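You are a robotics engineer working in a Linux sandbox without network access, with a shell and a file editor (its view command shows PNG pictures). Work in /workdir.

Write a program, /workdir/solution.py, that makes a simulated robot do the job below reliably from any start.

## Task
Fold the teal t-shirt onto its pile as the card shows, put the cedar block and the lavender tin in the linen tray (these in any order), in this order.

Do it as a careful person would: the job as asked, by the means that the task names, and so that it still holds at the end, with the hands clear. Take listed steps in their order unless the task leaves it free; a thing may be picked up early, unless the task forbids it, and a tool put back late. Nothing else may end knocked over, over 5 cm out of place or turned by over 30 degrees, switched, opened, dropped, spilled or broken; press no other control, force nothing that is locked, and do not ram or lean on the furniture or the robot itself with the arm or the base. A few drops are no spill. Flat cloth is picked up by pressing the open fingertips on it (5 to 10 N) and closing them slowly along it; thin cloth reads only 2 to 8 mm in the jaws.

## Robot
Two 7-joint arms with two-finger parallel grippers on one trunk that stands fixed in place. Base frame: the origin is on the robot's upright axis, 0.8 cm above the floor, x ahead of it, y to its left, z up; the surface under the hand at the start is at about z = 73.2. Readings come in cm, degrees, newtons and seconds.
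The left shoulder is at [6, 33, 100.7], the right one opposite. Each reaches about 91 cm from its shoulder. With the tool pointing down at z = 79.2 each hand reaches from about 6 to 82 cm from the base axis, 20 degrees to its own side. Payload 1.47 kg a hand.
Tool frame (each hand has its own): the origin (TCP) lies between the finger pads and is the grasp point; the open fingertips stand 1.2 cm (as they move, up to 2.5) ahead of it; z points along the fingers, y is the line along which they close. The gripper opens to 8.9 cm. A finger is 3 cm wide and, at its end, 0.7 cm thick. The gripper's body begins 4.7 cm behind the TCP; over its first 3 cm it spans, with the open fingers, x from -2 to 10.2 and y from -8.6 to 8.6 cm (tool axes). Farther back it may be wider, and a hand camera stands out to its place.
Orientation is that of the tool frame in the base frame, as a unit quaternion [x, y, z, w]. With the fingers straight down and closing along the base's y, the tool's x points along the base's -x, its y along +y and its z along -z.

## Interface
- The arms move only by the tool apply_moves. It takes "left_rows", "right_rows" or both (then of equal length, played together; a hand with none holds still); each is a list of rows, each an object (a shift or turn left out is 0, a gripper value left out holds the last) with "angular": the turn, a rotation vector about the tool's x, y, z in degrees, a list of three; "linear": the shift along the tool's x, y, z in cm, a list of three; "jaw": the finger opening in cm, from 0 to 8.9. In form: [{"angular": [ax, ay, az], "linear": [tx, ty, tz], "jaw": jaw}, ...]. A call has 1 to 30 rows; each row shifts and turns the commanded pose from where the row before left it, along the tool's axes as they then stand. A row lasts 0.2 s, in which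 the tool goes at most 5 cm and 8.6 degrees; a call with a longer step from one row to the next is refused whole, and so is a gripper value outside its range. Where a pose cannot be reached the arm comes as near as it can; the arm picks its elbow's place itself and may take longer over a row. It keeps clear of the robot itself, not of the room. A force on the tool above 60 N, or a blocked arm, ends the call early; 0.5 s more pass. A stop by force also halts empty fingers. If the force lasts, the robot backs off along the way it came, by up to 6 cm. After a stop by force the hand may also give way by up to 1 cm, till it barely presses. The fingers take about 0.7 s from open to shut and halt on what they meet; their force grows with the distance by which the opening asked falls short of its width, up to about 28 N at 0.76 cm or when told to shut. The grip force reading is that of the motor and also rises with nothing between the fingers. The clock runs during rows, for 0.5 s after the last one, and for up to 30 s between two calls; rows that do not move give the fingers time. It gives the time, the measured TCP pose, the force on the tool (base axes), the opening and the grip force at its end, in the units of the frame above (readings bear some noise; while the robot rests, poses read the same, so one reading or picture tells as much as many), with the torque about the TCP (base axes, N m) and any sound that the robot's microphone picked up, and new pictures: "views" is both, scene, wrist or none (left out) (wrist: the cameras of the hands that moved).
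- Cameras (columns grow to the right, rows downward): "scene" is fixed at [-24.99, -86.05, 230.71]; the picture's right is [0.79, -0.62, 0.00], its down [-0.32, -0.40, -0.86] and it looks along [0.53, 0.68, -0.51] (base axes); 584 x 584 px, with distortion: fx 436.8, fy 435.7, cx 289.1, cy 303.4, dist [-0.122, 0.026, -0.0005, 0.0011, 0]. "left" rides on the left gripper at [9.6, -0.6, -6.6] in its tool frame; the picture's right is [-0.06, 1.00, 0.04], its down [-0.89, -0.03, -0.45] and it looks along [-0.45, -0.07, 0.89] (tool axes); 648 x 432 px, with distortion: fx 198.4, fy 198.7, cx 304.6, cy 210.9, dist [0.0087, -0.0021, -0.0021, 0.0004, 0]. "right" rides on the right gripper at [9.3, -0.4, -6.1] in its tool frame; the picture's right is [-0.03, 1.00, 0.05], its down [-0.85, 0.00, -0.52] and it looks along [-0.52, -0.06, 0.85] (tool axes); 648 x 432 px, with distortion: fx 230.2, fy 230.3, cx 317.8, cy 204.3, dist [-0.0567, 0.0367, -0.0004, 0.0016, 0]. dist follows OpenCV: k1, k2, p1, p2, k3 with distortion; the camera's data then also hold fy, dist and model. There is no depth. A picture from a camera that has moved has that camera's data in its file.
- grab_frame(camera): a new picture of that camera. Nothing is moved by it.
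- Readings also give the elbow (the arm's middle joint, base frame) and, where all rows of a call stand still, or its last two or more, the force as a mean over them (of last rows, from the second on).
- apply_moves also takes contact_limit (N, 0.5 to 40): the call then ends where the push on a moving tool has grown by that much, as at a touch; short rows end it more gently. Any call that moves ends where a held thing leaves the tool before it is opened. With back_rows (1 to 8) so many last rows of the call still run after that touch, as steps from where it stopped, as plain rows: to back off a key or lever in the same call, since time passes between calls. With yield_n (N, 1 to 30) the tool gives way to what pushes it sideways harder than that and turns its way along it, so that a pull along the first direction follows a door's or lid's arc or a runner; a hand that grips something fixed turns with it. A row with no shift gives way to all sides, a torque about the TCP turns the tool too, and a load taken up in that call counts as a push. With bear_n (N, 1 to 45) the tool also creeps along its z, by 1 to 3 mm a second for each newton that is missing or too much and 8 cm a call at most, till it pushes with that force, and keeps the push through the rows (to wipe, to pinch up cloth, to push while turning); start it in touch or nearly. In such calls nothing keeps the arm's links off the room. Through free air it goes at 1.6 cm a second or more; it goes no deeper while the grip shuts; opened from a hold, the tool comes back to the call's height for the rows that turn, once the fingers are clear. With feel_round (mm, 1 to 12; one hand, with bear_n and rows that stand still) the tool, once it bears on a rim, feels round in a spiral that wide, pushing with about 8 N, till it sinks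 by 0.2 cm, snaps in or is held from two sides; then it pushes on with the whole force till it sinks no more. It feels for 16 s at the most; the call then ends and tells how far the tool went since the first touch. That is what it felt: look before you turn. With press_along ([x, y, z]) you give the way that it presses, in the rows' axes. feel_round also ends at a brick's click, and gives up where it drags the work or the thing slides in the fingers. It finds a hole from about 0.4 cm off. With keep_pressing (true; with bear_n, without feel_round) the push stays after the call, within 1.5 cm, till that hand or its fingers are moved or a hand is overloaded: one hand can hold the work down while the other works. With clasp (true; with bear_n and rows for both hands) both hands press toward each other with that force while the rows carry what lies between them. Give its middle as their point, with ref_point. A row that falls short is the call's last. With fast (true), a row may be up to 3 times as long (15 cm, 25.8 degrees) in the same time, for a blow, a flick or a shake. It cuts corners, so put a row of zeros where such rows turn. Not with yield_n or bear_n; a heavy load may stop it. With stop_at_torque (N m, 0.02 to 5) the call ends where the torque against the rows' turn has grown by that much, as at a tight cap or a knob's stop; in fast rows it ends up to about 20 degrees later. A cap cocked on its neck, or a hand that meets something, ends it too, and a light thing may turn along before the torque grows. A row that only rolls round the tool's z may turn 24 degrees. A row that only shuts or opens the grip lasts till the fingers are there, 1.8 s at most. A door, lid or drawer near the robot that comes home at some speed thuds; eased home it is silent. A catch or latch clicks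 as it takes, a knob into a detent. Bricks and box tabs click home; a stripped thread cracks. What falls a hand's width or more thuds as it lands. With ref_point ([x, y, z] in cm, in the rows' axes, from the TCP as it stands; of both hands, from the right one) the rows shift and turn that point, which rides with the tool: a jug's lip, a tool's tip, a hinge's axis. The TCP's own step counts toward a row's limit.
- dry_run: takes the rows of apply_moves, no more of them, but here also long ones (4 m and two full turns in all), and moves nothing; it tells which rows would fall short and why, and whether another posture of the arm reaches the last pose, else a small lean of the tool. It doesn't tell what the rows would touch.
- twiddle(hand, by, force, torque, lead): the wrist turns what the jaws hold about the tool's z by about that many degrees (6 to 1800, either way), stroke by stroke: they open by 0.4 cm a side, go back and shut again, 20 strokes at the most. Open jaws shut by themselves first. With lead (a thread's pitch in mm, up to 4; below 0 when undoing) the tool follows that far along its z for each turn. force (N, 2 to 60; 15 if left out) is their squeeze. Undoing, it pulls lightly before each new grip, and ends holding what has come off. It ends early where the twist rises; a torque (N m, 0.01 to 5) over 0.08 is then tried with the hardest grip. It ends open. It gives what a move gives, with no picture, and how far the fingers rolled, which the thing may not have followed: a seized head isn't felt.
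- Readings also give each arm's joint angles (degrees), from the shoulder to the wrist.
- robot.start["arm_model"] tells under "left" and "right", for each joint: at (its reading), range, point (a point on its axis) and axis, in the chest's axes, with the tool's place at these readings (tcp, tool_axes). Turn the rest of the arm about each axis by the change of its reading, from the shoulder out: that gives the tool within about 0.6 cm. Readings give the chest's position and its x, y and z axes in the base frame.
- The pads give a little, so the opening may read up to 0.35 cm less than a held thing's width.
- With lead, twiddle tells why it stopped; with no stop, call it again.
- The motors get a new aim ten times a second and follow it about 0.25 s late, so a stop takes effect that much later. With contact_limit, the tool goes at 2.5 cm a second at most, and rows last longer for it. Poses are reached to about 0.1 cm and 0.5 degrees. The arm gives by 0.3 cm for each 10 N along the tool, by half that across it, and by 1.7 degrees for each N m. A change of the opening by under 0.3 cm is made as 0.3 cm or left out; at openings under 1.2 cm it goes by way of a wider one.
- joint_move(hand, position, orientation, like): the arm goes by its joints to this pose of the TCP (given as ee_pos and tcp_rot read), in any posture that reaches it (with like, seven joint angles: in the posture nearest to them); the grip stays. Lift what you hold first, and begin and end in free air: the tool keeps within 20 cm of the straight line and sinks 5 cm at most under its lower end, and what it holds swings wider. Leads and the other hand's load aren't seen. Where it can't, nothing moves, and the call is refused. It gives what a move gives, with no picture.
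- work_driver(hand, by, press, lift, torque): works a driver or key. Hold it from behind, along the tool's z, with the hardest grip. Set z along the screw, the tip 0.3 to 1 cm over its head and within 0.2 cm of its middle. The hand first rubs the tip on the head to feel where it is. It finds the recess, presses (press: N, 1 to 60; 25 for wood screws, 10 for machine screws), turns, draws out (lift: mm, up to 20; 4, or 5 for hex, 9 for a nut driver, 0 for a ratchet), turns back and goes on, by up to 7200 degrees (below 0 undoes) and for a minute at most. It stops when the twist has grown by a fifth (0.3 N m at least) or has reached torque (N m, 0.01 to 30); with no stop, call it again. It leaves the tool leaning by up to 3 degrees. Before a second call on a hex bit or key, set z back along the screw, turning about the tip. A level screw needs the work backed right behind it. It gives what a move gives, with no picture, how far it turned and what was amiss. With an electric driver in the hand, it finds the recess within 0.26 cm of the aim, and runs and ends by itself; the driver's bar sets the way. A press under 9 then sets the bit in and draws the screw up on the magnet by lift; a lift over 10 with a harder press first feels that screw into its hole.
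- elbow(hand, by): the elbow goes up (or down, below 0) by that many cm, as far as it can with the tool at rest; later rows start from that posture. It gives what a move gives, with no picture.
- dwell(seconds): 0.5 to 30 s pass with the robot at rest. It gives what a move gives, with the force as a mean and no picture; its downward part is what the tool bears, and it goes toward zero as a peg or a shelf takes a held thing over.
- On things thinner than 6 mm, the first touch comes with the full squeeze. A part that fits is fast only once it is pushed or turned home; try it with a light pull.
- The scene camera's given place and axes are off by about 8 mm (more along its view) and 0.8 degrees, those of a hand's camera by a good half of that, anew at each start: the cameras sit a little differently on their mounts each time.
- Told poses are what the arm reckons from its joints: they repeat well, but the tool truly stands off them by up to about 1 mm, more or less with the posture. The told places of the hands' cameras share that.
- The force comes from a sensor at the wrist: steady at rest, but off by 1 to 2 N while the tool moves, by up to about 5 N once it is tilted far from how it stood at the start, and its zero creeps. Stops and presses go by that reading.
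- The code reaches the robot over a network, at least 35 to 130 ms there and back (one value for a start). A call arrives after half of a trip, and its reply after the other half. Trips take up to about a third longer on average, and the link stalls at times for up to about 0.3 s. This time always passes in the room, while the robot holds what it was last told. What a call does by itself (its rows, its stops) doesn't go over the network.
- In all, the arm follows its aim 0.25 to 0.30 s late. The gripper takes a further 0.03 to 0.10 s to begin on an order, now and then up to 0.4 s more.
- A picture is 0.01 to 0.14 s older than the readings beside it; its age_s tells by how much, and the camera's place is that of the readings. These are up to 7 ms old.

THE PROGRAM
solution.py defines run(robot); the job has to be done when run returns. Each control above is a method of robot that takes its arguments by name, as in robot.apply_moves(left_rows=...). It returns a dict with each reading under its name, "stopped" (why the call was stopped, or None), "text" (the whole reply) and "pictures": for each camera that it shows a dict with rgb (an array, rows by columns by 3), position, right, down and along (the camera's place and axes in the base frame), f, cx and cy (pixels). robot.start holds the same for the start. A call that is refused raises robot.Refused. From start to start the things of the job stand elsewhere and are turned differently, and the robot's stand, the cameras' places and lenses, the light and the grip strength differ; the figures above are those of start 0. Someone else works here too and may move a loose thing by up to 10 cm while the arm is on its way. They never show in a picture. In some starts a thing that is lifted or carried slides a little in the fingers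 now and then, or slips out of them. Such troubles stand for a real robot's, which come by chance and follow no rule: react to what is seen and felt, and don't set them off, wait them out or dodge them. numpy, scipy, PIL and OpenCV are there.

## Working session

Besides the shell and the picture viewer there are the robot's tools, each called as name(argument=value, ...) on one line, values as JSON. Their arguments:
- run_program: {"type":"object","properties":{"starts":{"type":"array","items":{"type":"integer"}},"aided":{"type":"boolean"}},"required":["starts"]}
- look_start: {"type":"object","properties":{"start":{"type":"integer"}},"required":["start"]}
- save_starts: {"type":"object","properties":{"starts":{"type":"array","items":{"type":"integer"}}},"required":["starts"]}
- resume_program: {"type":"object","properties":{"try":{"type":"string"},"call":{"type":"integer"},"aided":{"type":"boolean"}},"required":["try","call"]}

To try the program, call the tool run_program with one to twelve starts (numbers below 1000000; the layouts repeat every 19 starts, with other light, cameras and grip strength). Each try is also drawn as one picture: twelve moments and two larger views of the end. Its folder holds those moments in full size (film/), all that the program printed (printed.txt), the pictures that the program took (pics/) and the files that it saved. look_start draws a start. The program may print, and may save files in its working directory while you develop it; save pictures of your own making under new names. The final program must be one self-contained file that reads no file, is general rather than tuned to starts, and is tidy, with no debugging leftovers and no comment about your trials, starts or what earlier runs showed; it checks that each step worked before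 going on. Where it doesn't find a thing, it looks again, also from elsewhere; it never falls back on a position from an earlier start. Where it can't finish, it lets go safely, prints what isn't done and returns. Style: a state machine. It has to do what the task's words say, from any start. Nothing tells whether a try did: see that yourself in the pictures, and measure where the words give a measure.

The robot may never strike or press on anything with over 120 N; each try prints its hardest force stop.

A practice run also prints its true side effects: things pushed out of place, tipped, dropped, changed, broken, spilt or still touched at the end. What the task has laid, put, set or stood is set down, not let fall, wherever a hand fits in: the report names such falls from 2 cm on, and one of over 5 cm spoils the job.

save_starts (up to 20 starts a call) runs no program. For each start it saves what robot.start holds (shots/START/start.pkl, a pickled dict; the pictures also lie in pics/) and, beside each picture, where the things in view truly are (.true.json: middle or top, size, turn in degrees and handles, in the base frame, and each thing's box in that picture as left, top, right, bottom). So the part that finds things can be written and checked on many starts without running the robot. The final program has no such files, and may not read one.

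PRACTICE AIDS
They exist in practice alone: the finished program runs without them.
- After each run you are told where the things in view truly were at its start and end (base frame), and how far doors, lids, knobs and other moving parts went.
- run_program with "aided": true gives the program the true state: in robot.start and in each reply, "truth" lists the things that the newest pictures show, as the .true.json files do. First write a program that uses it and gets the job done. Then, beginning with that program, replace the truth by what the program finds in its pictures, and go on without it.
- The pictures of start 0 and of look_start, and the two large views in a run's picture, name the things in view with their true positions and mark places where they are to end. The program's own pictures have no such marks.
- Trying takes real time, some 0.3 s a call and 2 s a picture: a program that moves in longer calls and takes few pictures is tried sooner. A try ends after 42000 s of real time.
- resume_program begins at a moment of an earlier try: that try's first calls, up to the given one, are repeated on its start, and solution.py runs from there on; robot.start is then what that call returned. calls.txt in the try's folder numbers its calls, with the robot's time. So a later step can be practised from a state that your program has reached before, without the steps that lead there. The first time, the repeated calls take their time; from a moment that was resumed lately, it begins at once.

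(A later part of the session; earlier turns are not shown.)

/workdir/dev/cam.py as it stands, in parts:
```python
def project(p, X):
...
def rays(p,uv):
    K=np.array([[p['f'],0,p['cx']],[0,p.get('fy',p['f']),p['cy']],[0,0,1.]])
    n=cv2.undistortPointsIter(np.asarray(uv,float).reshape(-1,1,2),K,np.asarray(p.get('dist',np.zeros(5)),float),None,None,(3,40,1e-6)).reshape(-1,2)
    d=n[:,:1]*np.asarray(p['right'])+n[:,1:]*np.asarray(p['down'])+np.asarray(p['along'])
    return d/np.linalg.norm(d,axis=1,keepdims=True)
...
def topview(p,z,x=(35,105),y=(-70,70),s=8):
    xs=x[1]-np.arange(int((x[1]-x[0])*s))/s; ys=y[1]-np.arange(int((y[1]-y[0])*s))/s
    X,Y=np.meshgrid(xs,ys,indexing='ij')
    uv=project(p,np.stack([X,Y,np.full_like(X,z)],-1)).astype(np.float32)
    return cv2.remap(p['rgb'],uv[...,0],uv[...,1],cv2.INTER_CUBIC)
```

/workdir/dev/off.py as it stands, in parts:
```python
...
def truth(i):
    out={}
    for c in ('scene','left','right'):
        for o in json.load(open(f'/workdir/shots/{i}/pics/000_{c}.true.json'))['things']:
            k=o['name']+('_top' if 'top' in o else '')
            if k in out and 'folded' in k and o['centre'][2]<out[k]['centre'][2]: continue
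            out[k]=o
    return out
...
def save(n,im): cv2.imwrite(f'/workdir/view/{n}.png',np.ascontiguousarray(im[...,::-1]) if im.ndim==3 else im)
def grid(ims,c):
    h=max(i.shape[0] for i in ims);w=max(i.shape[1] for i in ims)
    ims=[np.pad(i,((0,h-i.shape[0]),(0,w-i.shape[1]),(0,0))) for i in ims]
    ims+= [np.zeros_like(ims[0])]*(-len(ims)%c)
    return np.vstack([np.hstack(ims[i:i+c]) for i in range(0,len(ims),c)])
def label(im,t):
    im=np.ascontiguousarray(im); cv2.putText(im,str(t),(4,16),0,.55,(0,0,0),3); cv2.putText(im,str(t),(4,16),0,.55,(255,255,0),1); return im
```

View /workdir/view/b.png

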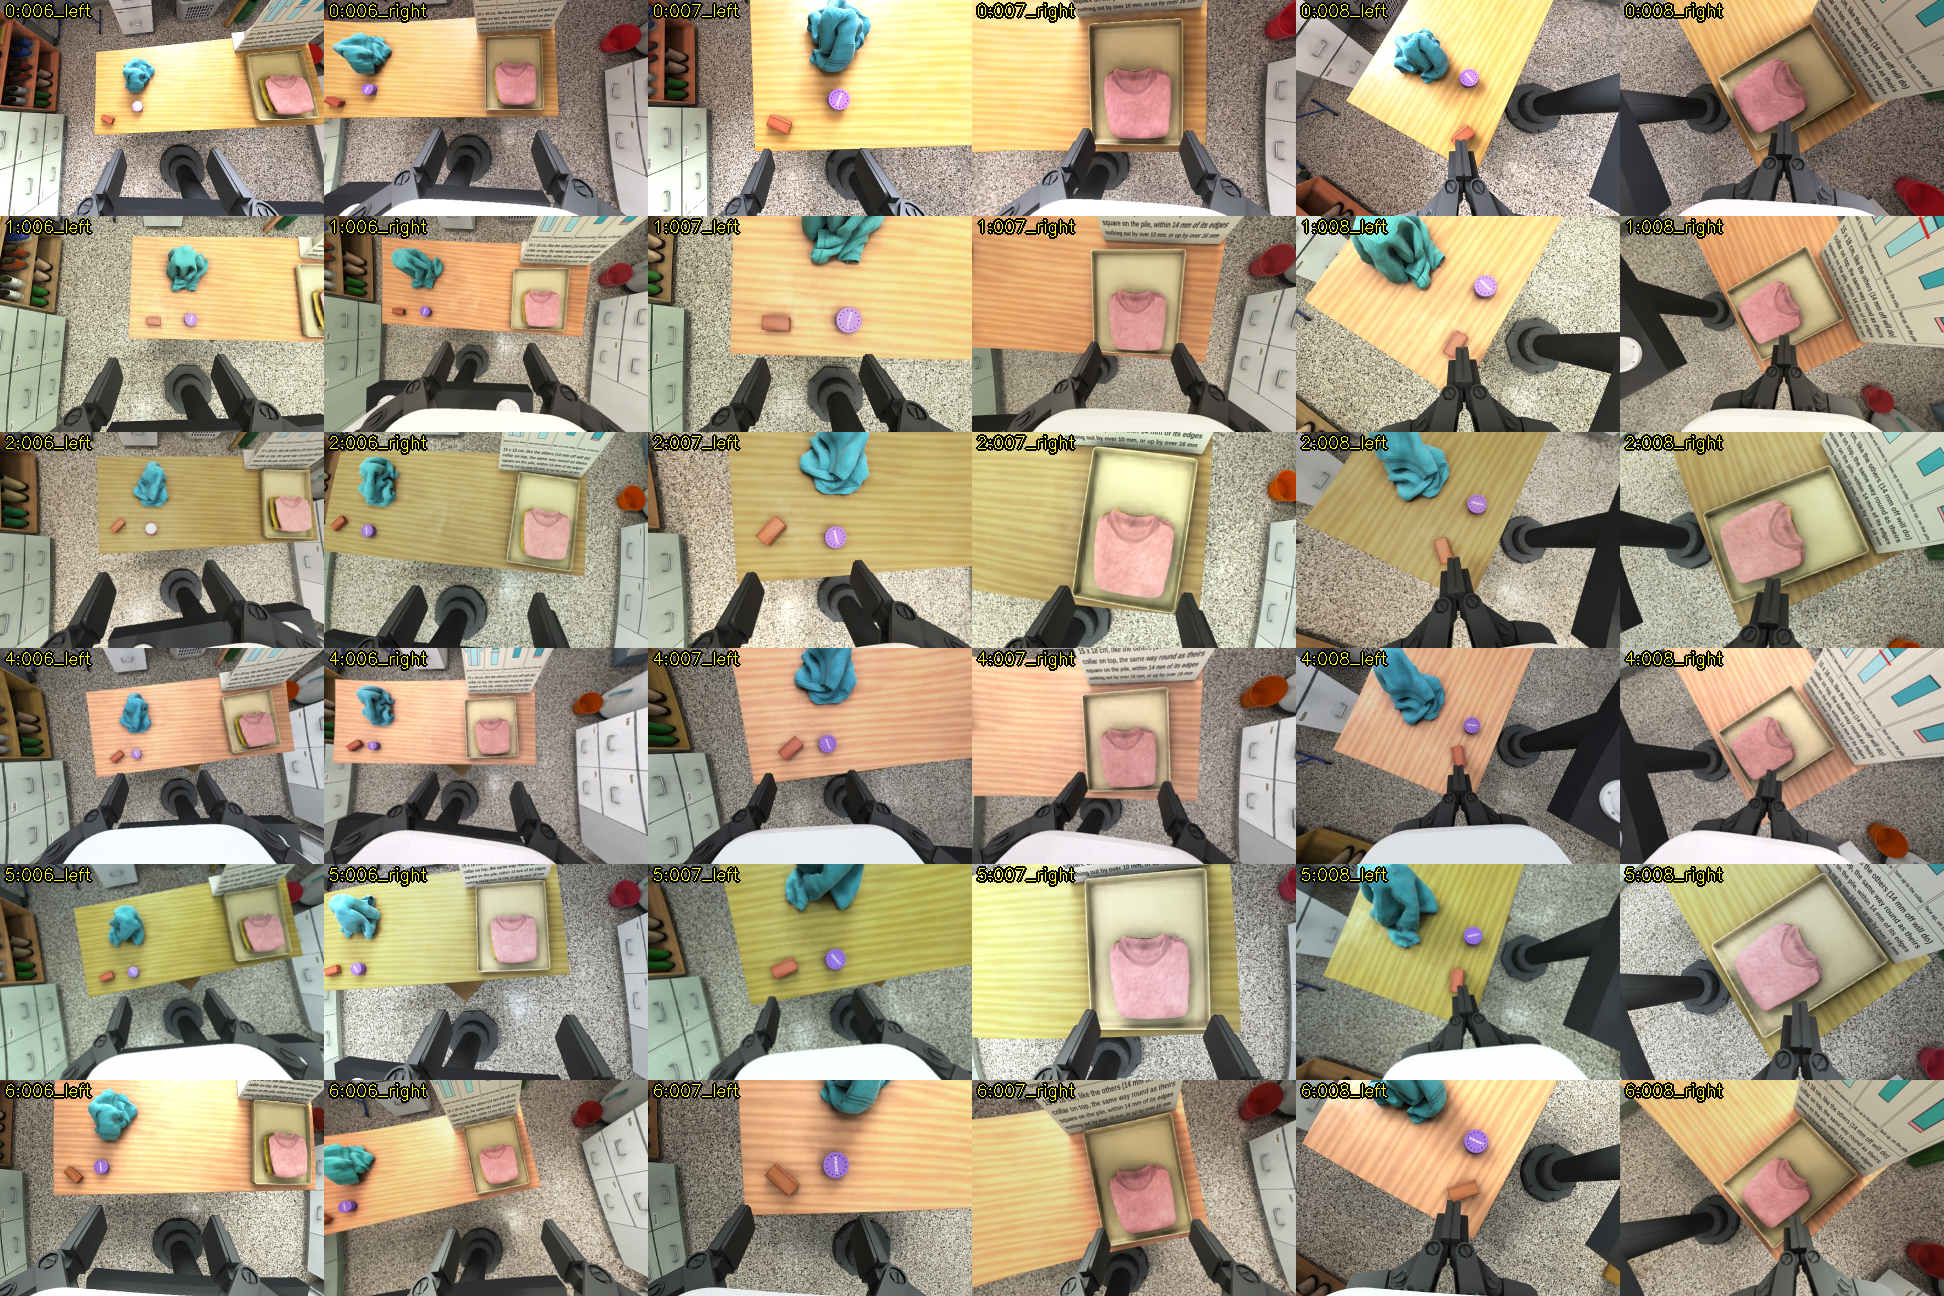

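View /workdir/view/a.png

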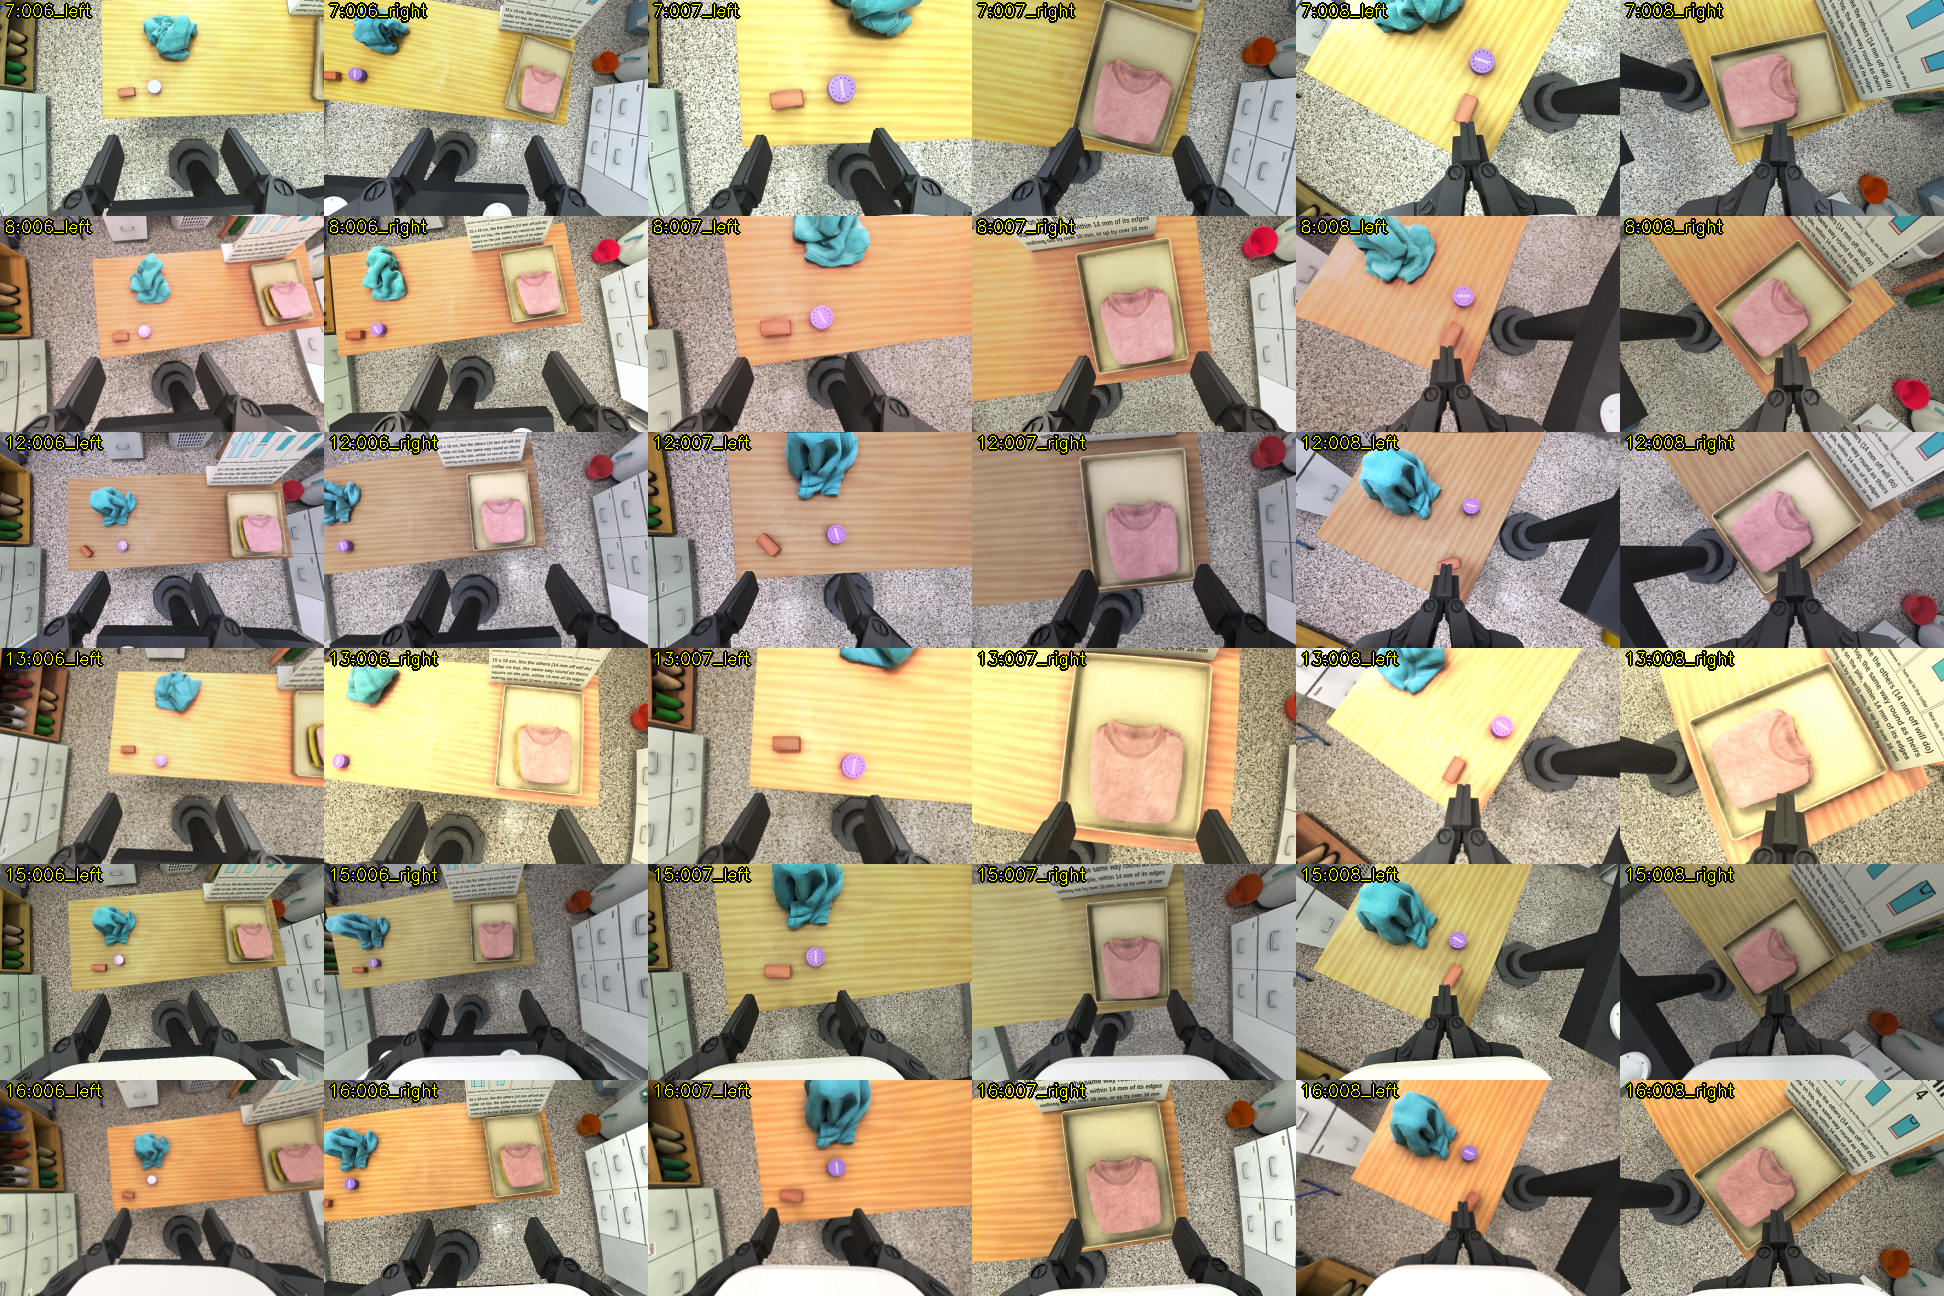

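```bash
cd /workdir/dev; cat > t1.py <<'E'
from off import *
from scipy.optimize import least_squares
from scipy.spatial.transform import Rotation as Rot
import time
S=[0,1,2,4,5,6,7,8,12,13,15,16]
def load(s):
    L=pickle.load(open(f'/workdir/runs/008_start{s}/log.pkl','rb')); T=pickle.load(open(f'/workdir/runs/008_start{s}/truth.pkl','rb'))
    return [(h,l['pictures'][h]) for l in L for h in('left','right')],T
def axes(p): return np.array([p['right'],p['down'],p['along']]).T
def fix(p,e):
    A=axes(p); B=A@Rot.from_rotvec(e[3:6],degrees=True).as_matrix()
    return {**p,'position':p['position']+A@e[:3],'right':B[:,0],'down':B[:,1],'along':B[:,2]}
def feats(p):
    g=cv2.cvtColor(p['rgb'],cv2.COLOR_RGB2GRAY)
    k,d=cv2.SIFT_create(3000,contrastThreshold=.015,enable_precise_upscale=True).detectAndCompute(g,None)
    return rays(p,[q.pt for q in k])@axes(p),d
def calib(P,usef=True):
    F=[feats(p) for h,p in P]; M=[]
    for i in range(len(P)):
        for j in range(i):
            m=[a for a,b in cv2.BFMatcher().knnMatch(F[i][1],F[j][1],2) if a.distance<.8*b.distance]
            M+=[(i,j,*F[i][0][a.queryIdx],*F[j][0][a.trainIdx]) for a in m]
    M=np.array(M); I,J=M[:,0].astype(int),M[:,1].astype(int)
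    def res(x,full=False):
        Q=[fix(p,x[:7] if h=='left' else x[7:]) for h,p in P]; A=np.array([axes(q)*[1,1,1+(x[6] if h=='left' else x[13])/100] for q,(h,_) in zip(Q,P)]); O=np.array([q['position'] for q in Q])
        a=np.einsum('nij,nj->ni',A[I],M[:,2:5]); b=np.einsum('nij,nj->ni',A[J],M[:,5:8]); t=O[J]-O[I]
        n=np.cross(a,b); nn=(n*n).sum(1)+1e-9; da=(np.cross(t,b)*n).sum(1)/nn; db=(np.cross(t,a)*n).sum(1)/nn
        r=230*(t*n).sum(1)/np.sqrt((np.cross(t,a)**2).sum(1)+(np.cross(t,b)**2).sum(1))
        return (r,da,db,O[I]+a*da[:,None]) if full else r
    x=np.zeros(14); sg=np.tile([.4,.4,.5,.4,.4,.4,.5 if usef else 1e-3],2)
    for lim,sc in((12,2),(1.5,.3)):
        r,da,db,X=res(x,True); ok=(abs(r)<lim)&(da>15)&(db>15)&(X[:,2]>-15)&(X[:,2]<99)
        x=least_squares(lambda x:np.r_[res(x)[ok],.3*x/sg],x,loss='soft_l1',f_scale=sc).x
    r,da,db,X=res(x,True)
    return x,ok.sum(),(ok&(X[:,2]>65)&(X[:,0]>40)).sum(),np.median(abs(r[ok])),np.median(X[ok&(X[:,2]<5),2])
def tinpos(p,c,z):
    im=topview(p,z,(c[0]-5,c[0]+5),(c[1]-5,c[1]+5),10).astype(float)
    m=((im[...,2]-im[...,1])>8).astype(np.uint8); cs,_=cv2.findContours(m,0,1)
    if not cs: return np.array([9,9.])
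    (u,v),r=cv2.minEnclosingCircle(max(cs,key=cv2.contourArea)); return np.array([5-v/10,5-u/10])
if __name__=='__main__':
  np.set_printoptions(precision=2,suppress=True,linewidth=200)
  for s in S:
    P,T=load(s); tin=[o for o in T if 'tin' in o['name']][0]
    for uf in(0,1):
        t=time.time(); x,n,n2,md,fl=calib(P,uf)
        print(s,n,n2,round(md,2),'floor-table',round(fl-tin['foot_top_z'][0],2),x,'tin',tinpos(P[2][1],tin['centre'],tin['centre'][2]),tinpos(fix(P[2][1],x[:7]),tin['centre'],tin['centre'][2]),tinpos(fix(P[4][1],x[:7]),tin['centre'],tin['centre'][2]),round(time.time()-t,1))
E
python3 t1.py
```

```text
0 3268 434 0.07 floor-table -73.57 [ 0.1  -0.49  0.26  0.28 -0.02  0.09  0.    0.39  0.4  -0.64 -0.13 -0.05 -0.05 -0.  ] tin [-0.5  -0.15] [ 0.08 -0.17] [ 0.07 -0.22] 1.2
0 3266 434 0.07 floor-table -73.52 [ 0.1  -0.5   0.22  0.28 -0.02  0.11 -0.04  0.38  0.42 -0.6  -0.13 -0.05 -0.03 -0.15] tin [-0.5  -0.15] [ 0.08 -0.18] [ 0.07 -0.22] 1.2
1 2478 255 0.07 floor-table -73.58 [ 0.11  0.34 -0.45 -0.27  0.14 -0.09 -0.    0.1  -0.11 -0.62 -0.27 -0.61 -0.27 -0.  ] tin [ 0.44 -0.11] [-0.01 -0.41] [-0.   -0.51] 1.2
1 2470 255 0.07 floor-table -73.54 [ 0.12  0.36 -0.31 -0.27  0.12 -0.04 -0.39  0.08 -0.06 -0.43 -0.27 -0.61 -0.23 -0.43] tin [ 0.44 -0.11] [-0.02 -0.38] [ 0.01 -0.43] 1.2
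2 4609 147 0.05 floor-table -73.32 [ 0.55  0.89 -0.02  0.15  0.57  0.28  0.    0.35 -0.31 -0.41  0.51  0.32  0.13  0.  ] tin [0.78 0.35] [-0.15 -0.42] [-0.07 -0.41] 1.4
2 4610 146 0.05 floor-table -73.34 [ 0.53  0.87 -0.11  0.15  0.58  0.27  0.17  0.34 -0.34 -0.58  0.51  0.33  0.11  0.24] tin [0.78 0.35] [-0.11 -0.44] [-0.06 -0.46] 1.4
4 2546 470 0.08 floor-table -73.42 [-0.41  0.35 -0.87  0.03 -0.13 -0.2  -0.   -0.12 -0.07 -1.15  0.19 -0.11 -0.1  -0.  ] tin [ 0.17 -0.57] [-0.04 -0.23] [-0.03 -0.39] 1.4
4 2537 470 0.08 floor-table -73.13 [-0.42  0.39 -1.1   0.04 -0.13 -0.15 -0.29 -0.13 -0.02 -1.34  0.19 -0.11 -0.06 -0.34] tin [ 0.17 -0.57] [-0.04 -0.27] [-0.03 -0.43] 1.4
5 4141 94 0.06 floor-table -73.2 [-0.31  0.11 -1.87  0.56 -0.29 -0.08 -0.   -0.28 -0.4  -0.51  0.01 -0.27 -0.41 -0.  ] tin [-0.37 -0.24] [ 0.01 -0.35] [ 0.   -0.41] 1.4
5 4141 93 0.06 floor-table -72.79 [-0.34  0.21 -2.43  0.58 -0.3   0.04 -0.21 -0.28 -0.41 -0.51 -0.01 -0.28 -0.28 -0.76] tin [-0.37 -0.24] [-0.05 -0.48] [-0.09 -0.55] 1.4
6 4374 335 0.07 floor-table -73.29 [ 0.42  0.63 -1.01  0.05  0.47  0.15 -0.   -0.04 -0.13 -1.3  -0.13  0.04  0.17  0.  ] tin [0.45 0.56] [ 0.1 -0.3] [ 0.12 -0.42] 1.4
6 4376 337 0.07 floor-table -73.46 [ 0.43  0.62 -0.7   0.05  0.48  0.11 -0.1  -0.05 -0.12 -1.22 -0.12  0.03  0.13  0.13] tin [0.45 0.56] [ 0.06 -0.28] [ 0.09 -0.33] 1.4
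7 4261 211 0.05 floor-table -73.35 [-0.08  0.2  -1.22 -0.12 -0.3   0.2   0.   -0.12 -0.04 -0.16 -0.11  0.03  0.05 -0.  ] tin [ 0.26 -0.32] [ 0.12 -0.38] [ 0.11 -0.49] 1.3
7 4266 212 0.05 floor-table -73.3 [-0.08  0.21 -1.28 -0.12 -0.3   0.22 -0.   -0.13 -0.05 -0.02 -0.12  0.03  0.06 -0.21] tin [ 0.26 -0.32] [ 0.11 -0.38] [ 0.11 -0.51] 1.3
8 3913 230 0.08 floor-table -73.69 [-0.2   0.26  0.22  0.13  0.45 -0.13  0.   -0.13  0.26  0.97  0.15  0.43  0.22 -0.  ] tin [ 0.21 -0.36] [-0.   -0.32] [ 0.03 -0.34] 1.3
8 3914 231 0.08 floor-table -73.67 [-0.2   0.27  0.16  0.13  0.45 -0.12  0.05 -0.13  0.26  0.99  0.15  0.43  0.22 -0.02] tin [ 0.21 -0.36] [ 0.   -0.33] [ 0.02 -0.35] 1.3
12 4846 133 0.06 floor-table -73.86 [ 0.35  0.28  0.1  -0.01 -0.12  0.05 -0.    0.31  0.44  0.14  0.16  0.18  0.07 -0.  ] tin [ 0.29 -0.03] [ 0.  -0.3] [ 0.   -0.15] 1.4
12 4847 132 0.05 floor-table -73.86 [ 0.35  0.27  0.45 -0.02 -0.11  0.06 -0.42  0.32  0.47  0.32  0.16  0.18  0.09 -0.25] tin [ 0.29 -0.03] [-0.02 -0.22] [-0.05 -0.01] 1.4
13 4130 88 0.06 floor-table -74.19 [ 0.27  0.09  1.28  0.44  0.23  0.34 -0.   -0.13  0.13  0.66 -0.05  0.4  -0.25 -0.  ] tin [-0.38 -0.27] [-0.24 -0.19] [-0.15  0.03] 1.4
13 4129 88 0.06 floor-table -74.23 [ 0.26  0.08  1.42  0.43  0.24  0.33 -0.13 -0.13  0.14  0.74 -0.05  0.4  -0.25 -0.05] tin [-0.38 -0.27] [-0.23 -0.14] [-0.13  0.1 ] 1.4
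15 2283 517 0.1 floor-table -72.92 [-0.02  0.08 -1.92  0.27 -0.42 -0.23 -0.    0.09  0.11 -1.03  0.23  0.2  -0.42  0.  ] tin [-0.09 -0.28] [ 0.15 -0.31] [ 0.2  -0.55] 1.3
15 2284 516 0.1 floor-table -73.14 [-0.01  0.08 -1.62  0.27 -0.43 -0.29  0.05  0.09  0.04 -0.86  0.22  0.19 -0.46  0.27] tin [-0.09 -0.28] [ 0.13 -0.28] [ 0.19 -0.47] 1.3
16 3027 213 0.09 floor-table -73.74 [ 0.11  0.49 -1.68  0.16  0.07 -0.06  0.    0.21  0.44 -1.7  -0.36 -0.4  -0.34 -0.  ] tin [-0.1   0.15] [-0.13 -0.45] [-0.13 -0.4 ] 1.4
16 3033 218 0.09 floor-table -73.34 [ 0.1   0.53 -2.42  0.2   0.04 -0.    0.63  0.21  0.42 -1.65 -0.37 -0.41 -0.3  -0.1 ] tin [-0.1   0.15] [ 0.01 -0.61] [-0.05 -0.65] 1.4
```

```bash
cd /workdir/dev; cat > t2.py <<'E'
from t1 import *
np.set_printoptions(precision=2,suppress=True,linewidth=220)
def samp(p,c,r=1.):
    g=np.stack(np.meshgrid(np.linspace(-r,r,9),np.linspace(-r,r,9),[0]),-1).reshape(-1,3)+c
    uv=project(p,g).round().astype(int); ok=(uv[:,0]>=0)&(uv[:,0]<648)&(uv[:,1]>=0)&(uv[:,1]<432)
    return np.median(p['rgb'][uv[ok,1],uv[ok,0]],0)
ims=[]
for s in S:
    P,T=load(s); g=lambda n:max([np.array(o['centre']) for o in T if n in o['name'] and 'centre' in o],key=lambda c:c[2])
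    W={}
    for h,p in P[:2]:
        a=cv2.blur(p['rgb'],(7,7))[230:].reshape(-1,3).astype(float); a=a[(a.min(1)>70)&(a.max(1)<240)]; W[h]=np.median(a/a.mean(1,keepdims=True),0)
    def hsv(i,c,r=1.):
        h,p=P[i]; v=samp(p,c,r)/W[h]; H,Sa,V=cv2.cvtColor(np.float32([[v]]),cv2.COLOR_RGB2HSV)[0,0]; return f'{H:3.0f}/{Sa:.2f}/{V:3.0f}'
    tin=g('tin');pile=g('folded')
    print(s,W['left'],W['right'],'tab',hsv(2,tin+[0,-10,-1],3),hsv(1,tin+[0,-30,-1],3),'blk',hsv(2,g('block')+[0,0,1],.8),'tin',hsv(2,tin+[0,0,1],1.5),'pink',hsv(3,pile,3),'tray',hsv(3,pile+[15,0,-3],2),'teal',hsv(0,g('teal'),3),hsv(1,g('teal'),3))
    for h,p in P[:2]:
        im=topview(p,74,(35,105),(-75,70),3); ims.append(label(np.clip(im/W[h],0,255).astype(np.uint8),s))
save('a',grid(ims,4))
E
python3 t2.py 2>&1 | grep -v Warn
```

```text
0 [1.06 0.99 0.94] [1.07 0.99 0.94] tab  68/0.31/251  45/0.37/234 blk  16/0.55/233 tin 268/0.42/270 pink 349/0.30/214 tray  46/0.30/180 teal 196/0.62/236 191/0.61/154
1 [1.05 1.04 0.92] [1.04 1.02 0.91] tab  41/0.33/232  24/0.43/236 blk  13/0.41/205 tin 268/0.35/251 pink 347/0.29/215 tray  45/0.17/213 teal 188/0.47/155 184/0.52/113
2 [1.05 1.02 0.93] [1.04 1.04 0.92] tab  48/0.37/197  42/0.33/174 blk  17/0.46/203 tin 267/0.40/252 pink 347/0.24/241 tray  60/0.10/244 teal 195/0.58/176 193/0.55/109
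4 [0.98 1.01 0.97] [1.03 1.   0.96] tab  24/0.39/236  22/0.32/241 blk  11/0.54/202 tin 269/0.47/215 pink 357/0.26/206 tray  47/0.17/234 teal 198/0.59/168 194/0.52/114
5 [0.98 1.05 0.97] [1.01 1.01 0.98] tab  49/0.51/187  58/0.31/213 blk  11/0.53/205 tin 261/0.51/231 pink 344/0.21/238 tray  55/0.12/236 teal 195/0.60/170 193/0.53/203
6 [1.04 1.02 0.94] [1.09 1.02 0.9 ] tab  32/0.37/233  39/0.32/217 blk  21/0.57/177 tin 262/0.50/225 pink 345/0.30/193 tray  47/0.24/181 teal 191/0.59/194 186/0.64/139
7 [1.   1.03 0.97] [1.   1.01 0.99] tab  47/0.47/254  50/0.44/235 blk  19/0.42/249 tin 266/0.35/259 pink 358/0.26/204 tray  49/0.21/194 teal 187/0.53/203 191/0.57/139
8 [1.07 0.98 0.94] [1.05 1.02 0.92] tab  35/0.38/224  32/0.38/227 blk  20/0.39/217 tin 264/0.35/271 pink 339/0.21/216 tray  61/0.14/210 teal 188/0.52/223 187/0.58/146
12 [1.02 0.97 1.  ] [1.02 0.98 1.  ] tab  34/0.34/200  31/0.29/188 blk  17/0.47/216 tin 269/0.39/252 pink 348/0.24/188 tray  50/0.12/208 teal 195/0.53/138 196/0.51/126
13 [1.07 1.02 0.92] [1.11 1.05 0.84] tab  54/0.32/239  78/0.16/241 blk  19/0.40/208 tin 268/0.40/275 pink 341/0.16/225 tray 122/0.05/242 teal 198/0.57/239 196/0.52/258
15 [1.04 1.03 0.93] [0.99 1.   0.98] tab  51/0.38/195  43/0.36/176 blk  15/0.44/209 tin 266/0.40/245 pink   2/0.28/187 tray  48/0.20/201 teal 195/0.61/142 191/0.51/ 95
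16 [1.07 1.   0.92] [1.06 1.02 0.92] tab  33/0.51/236  30/0.49/230 blk  13/0.49/204 tin 260/0.45/234 pink 359/0.26/214 tray  53/0.18/222 teal 198/0.59/165 199/0.56/139
```

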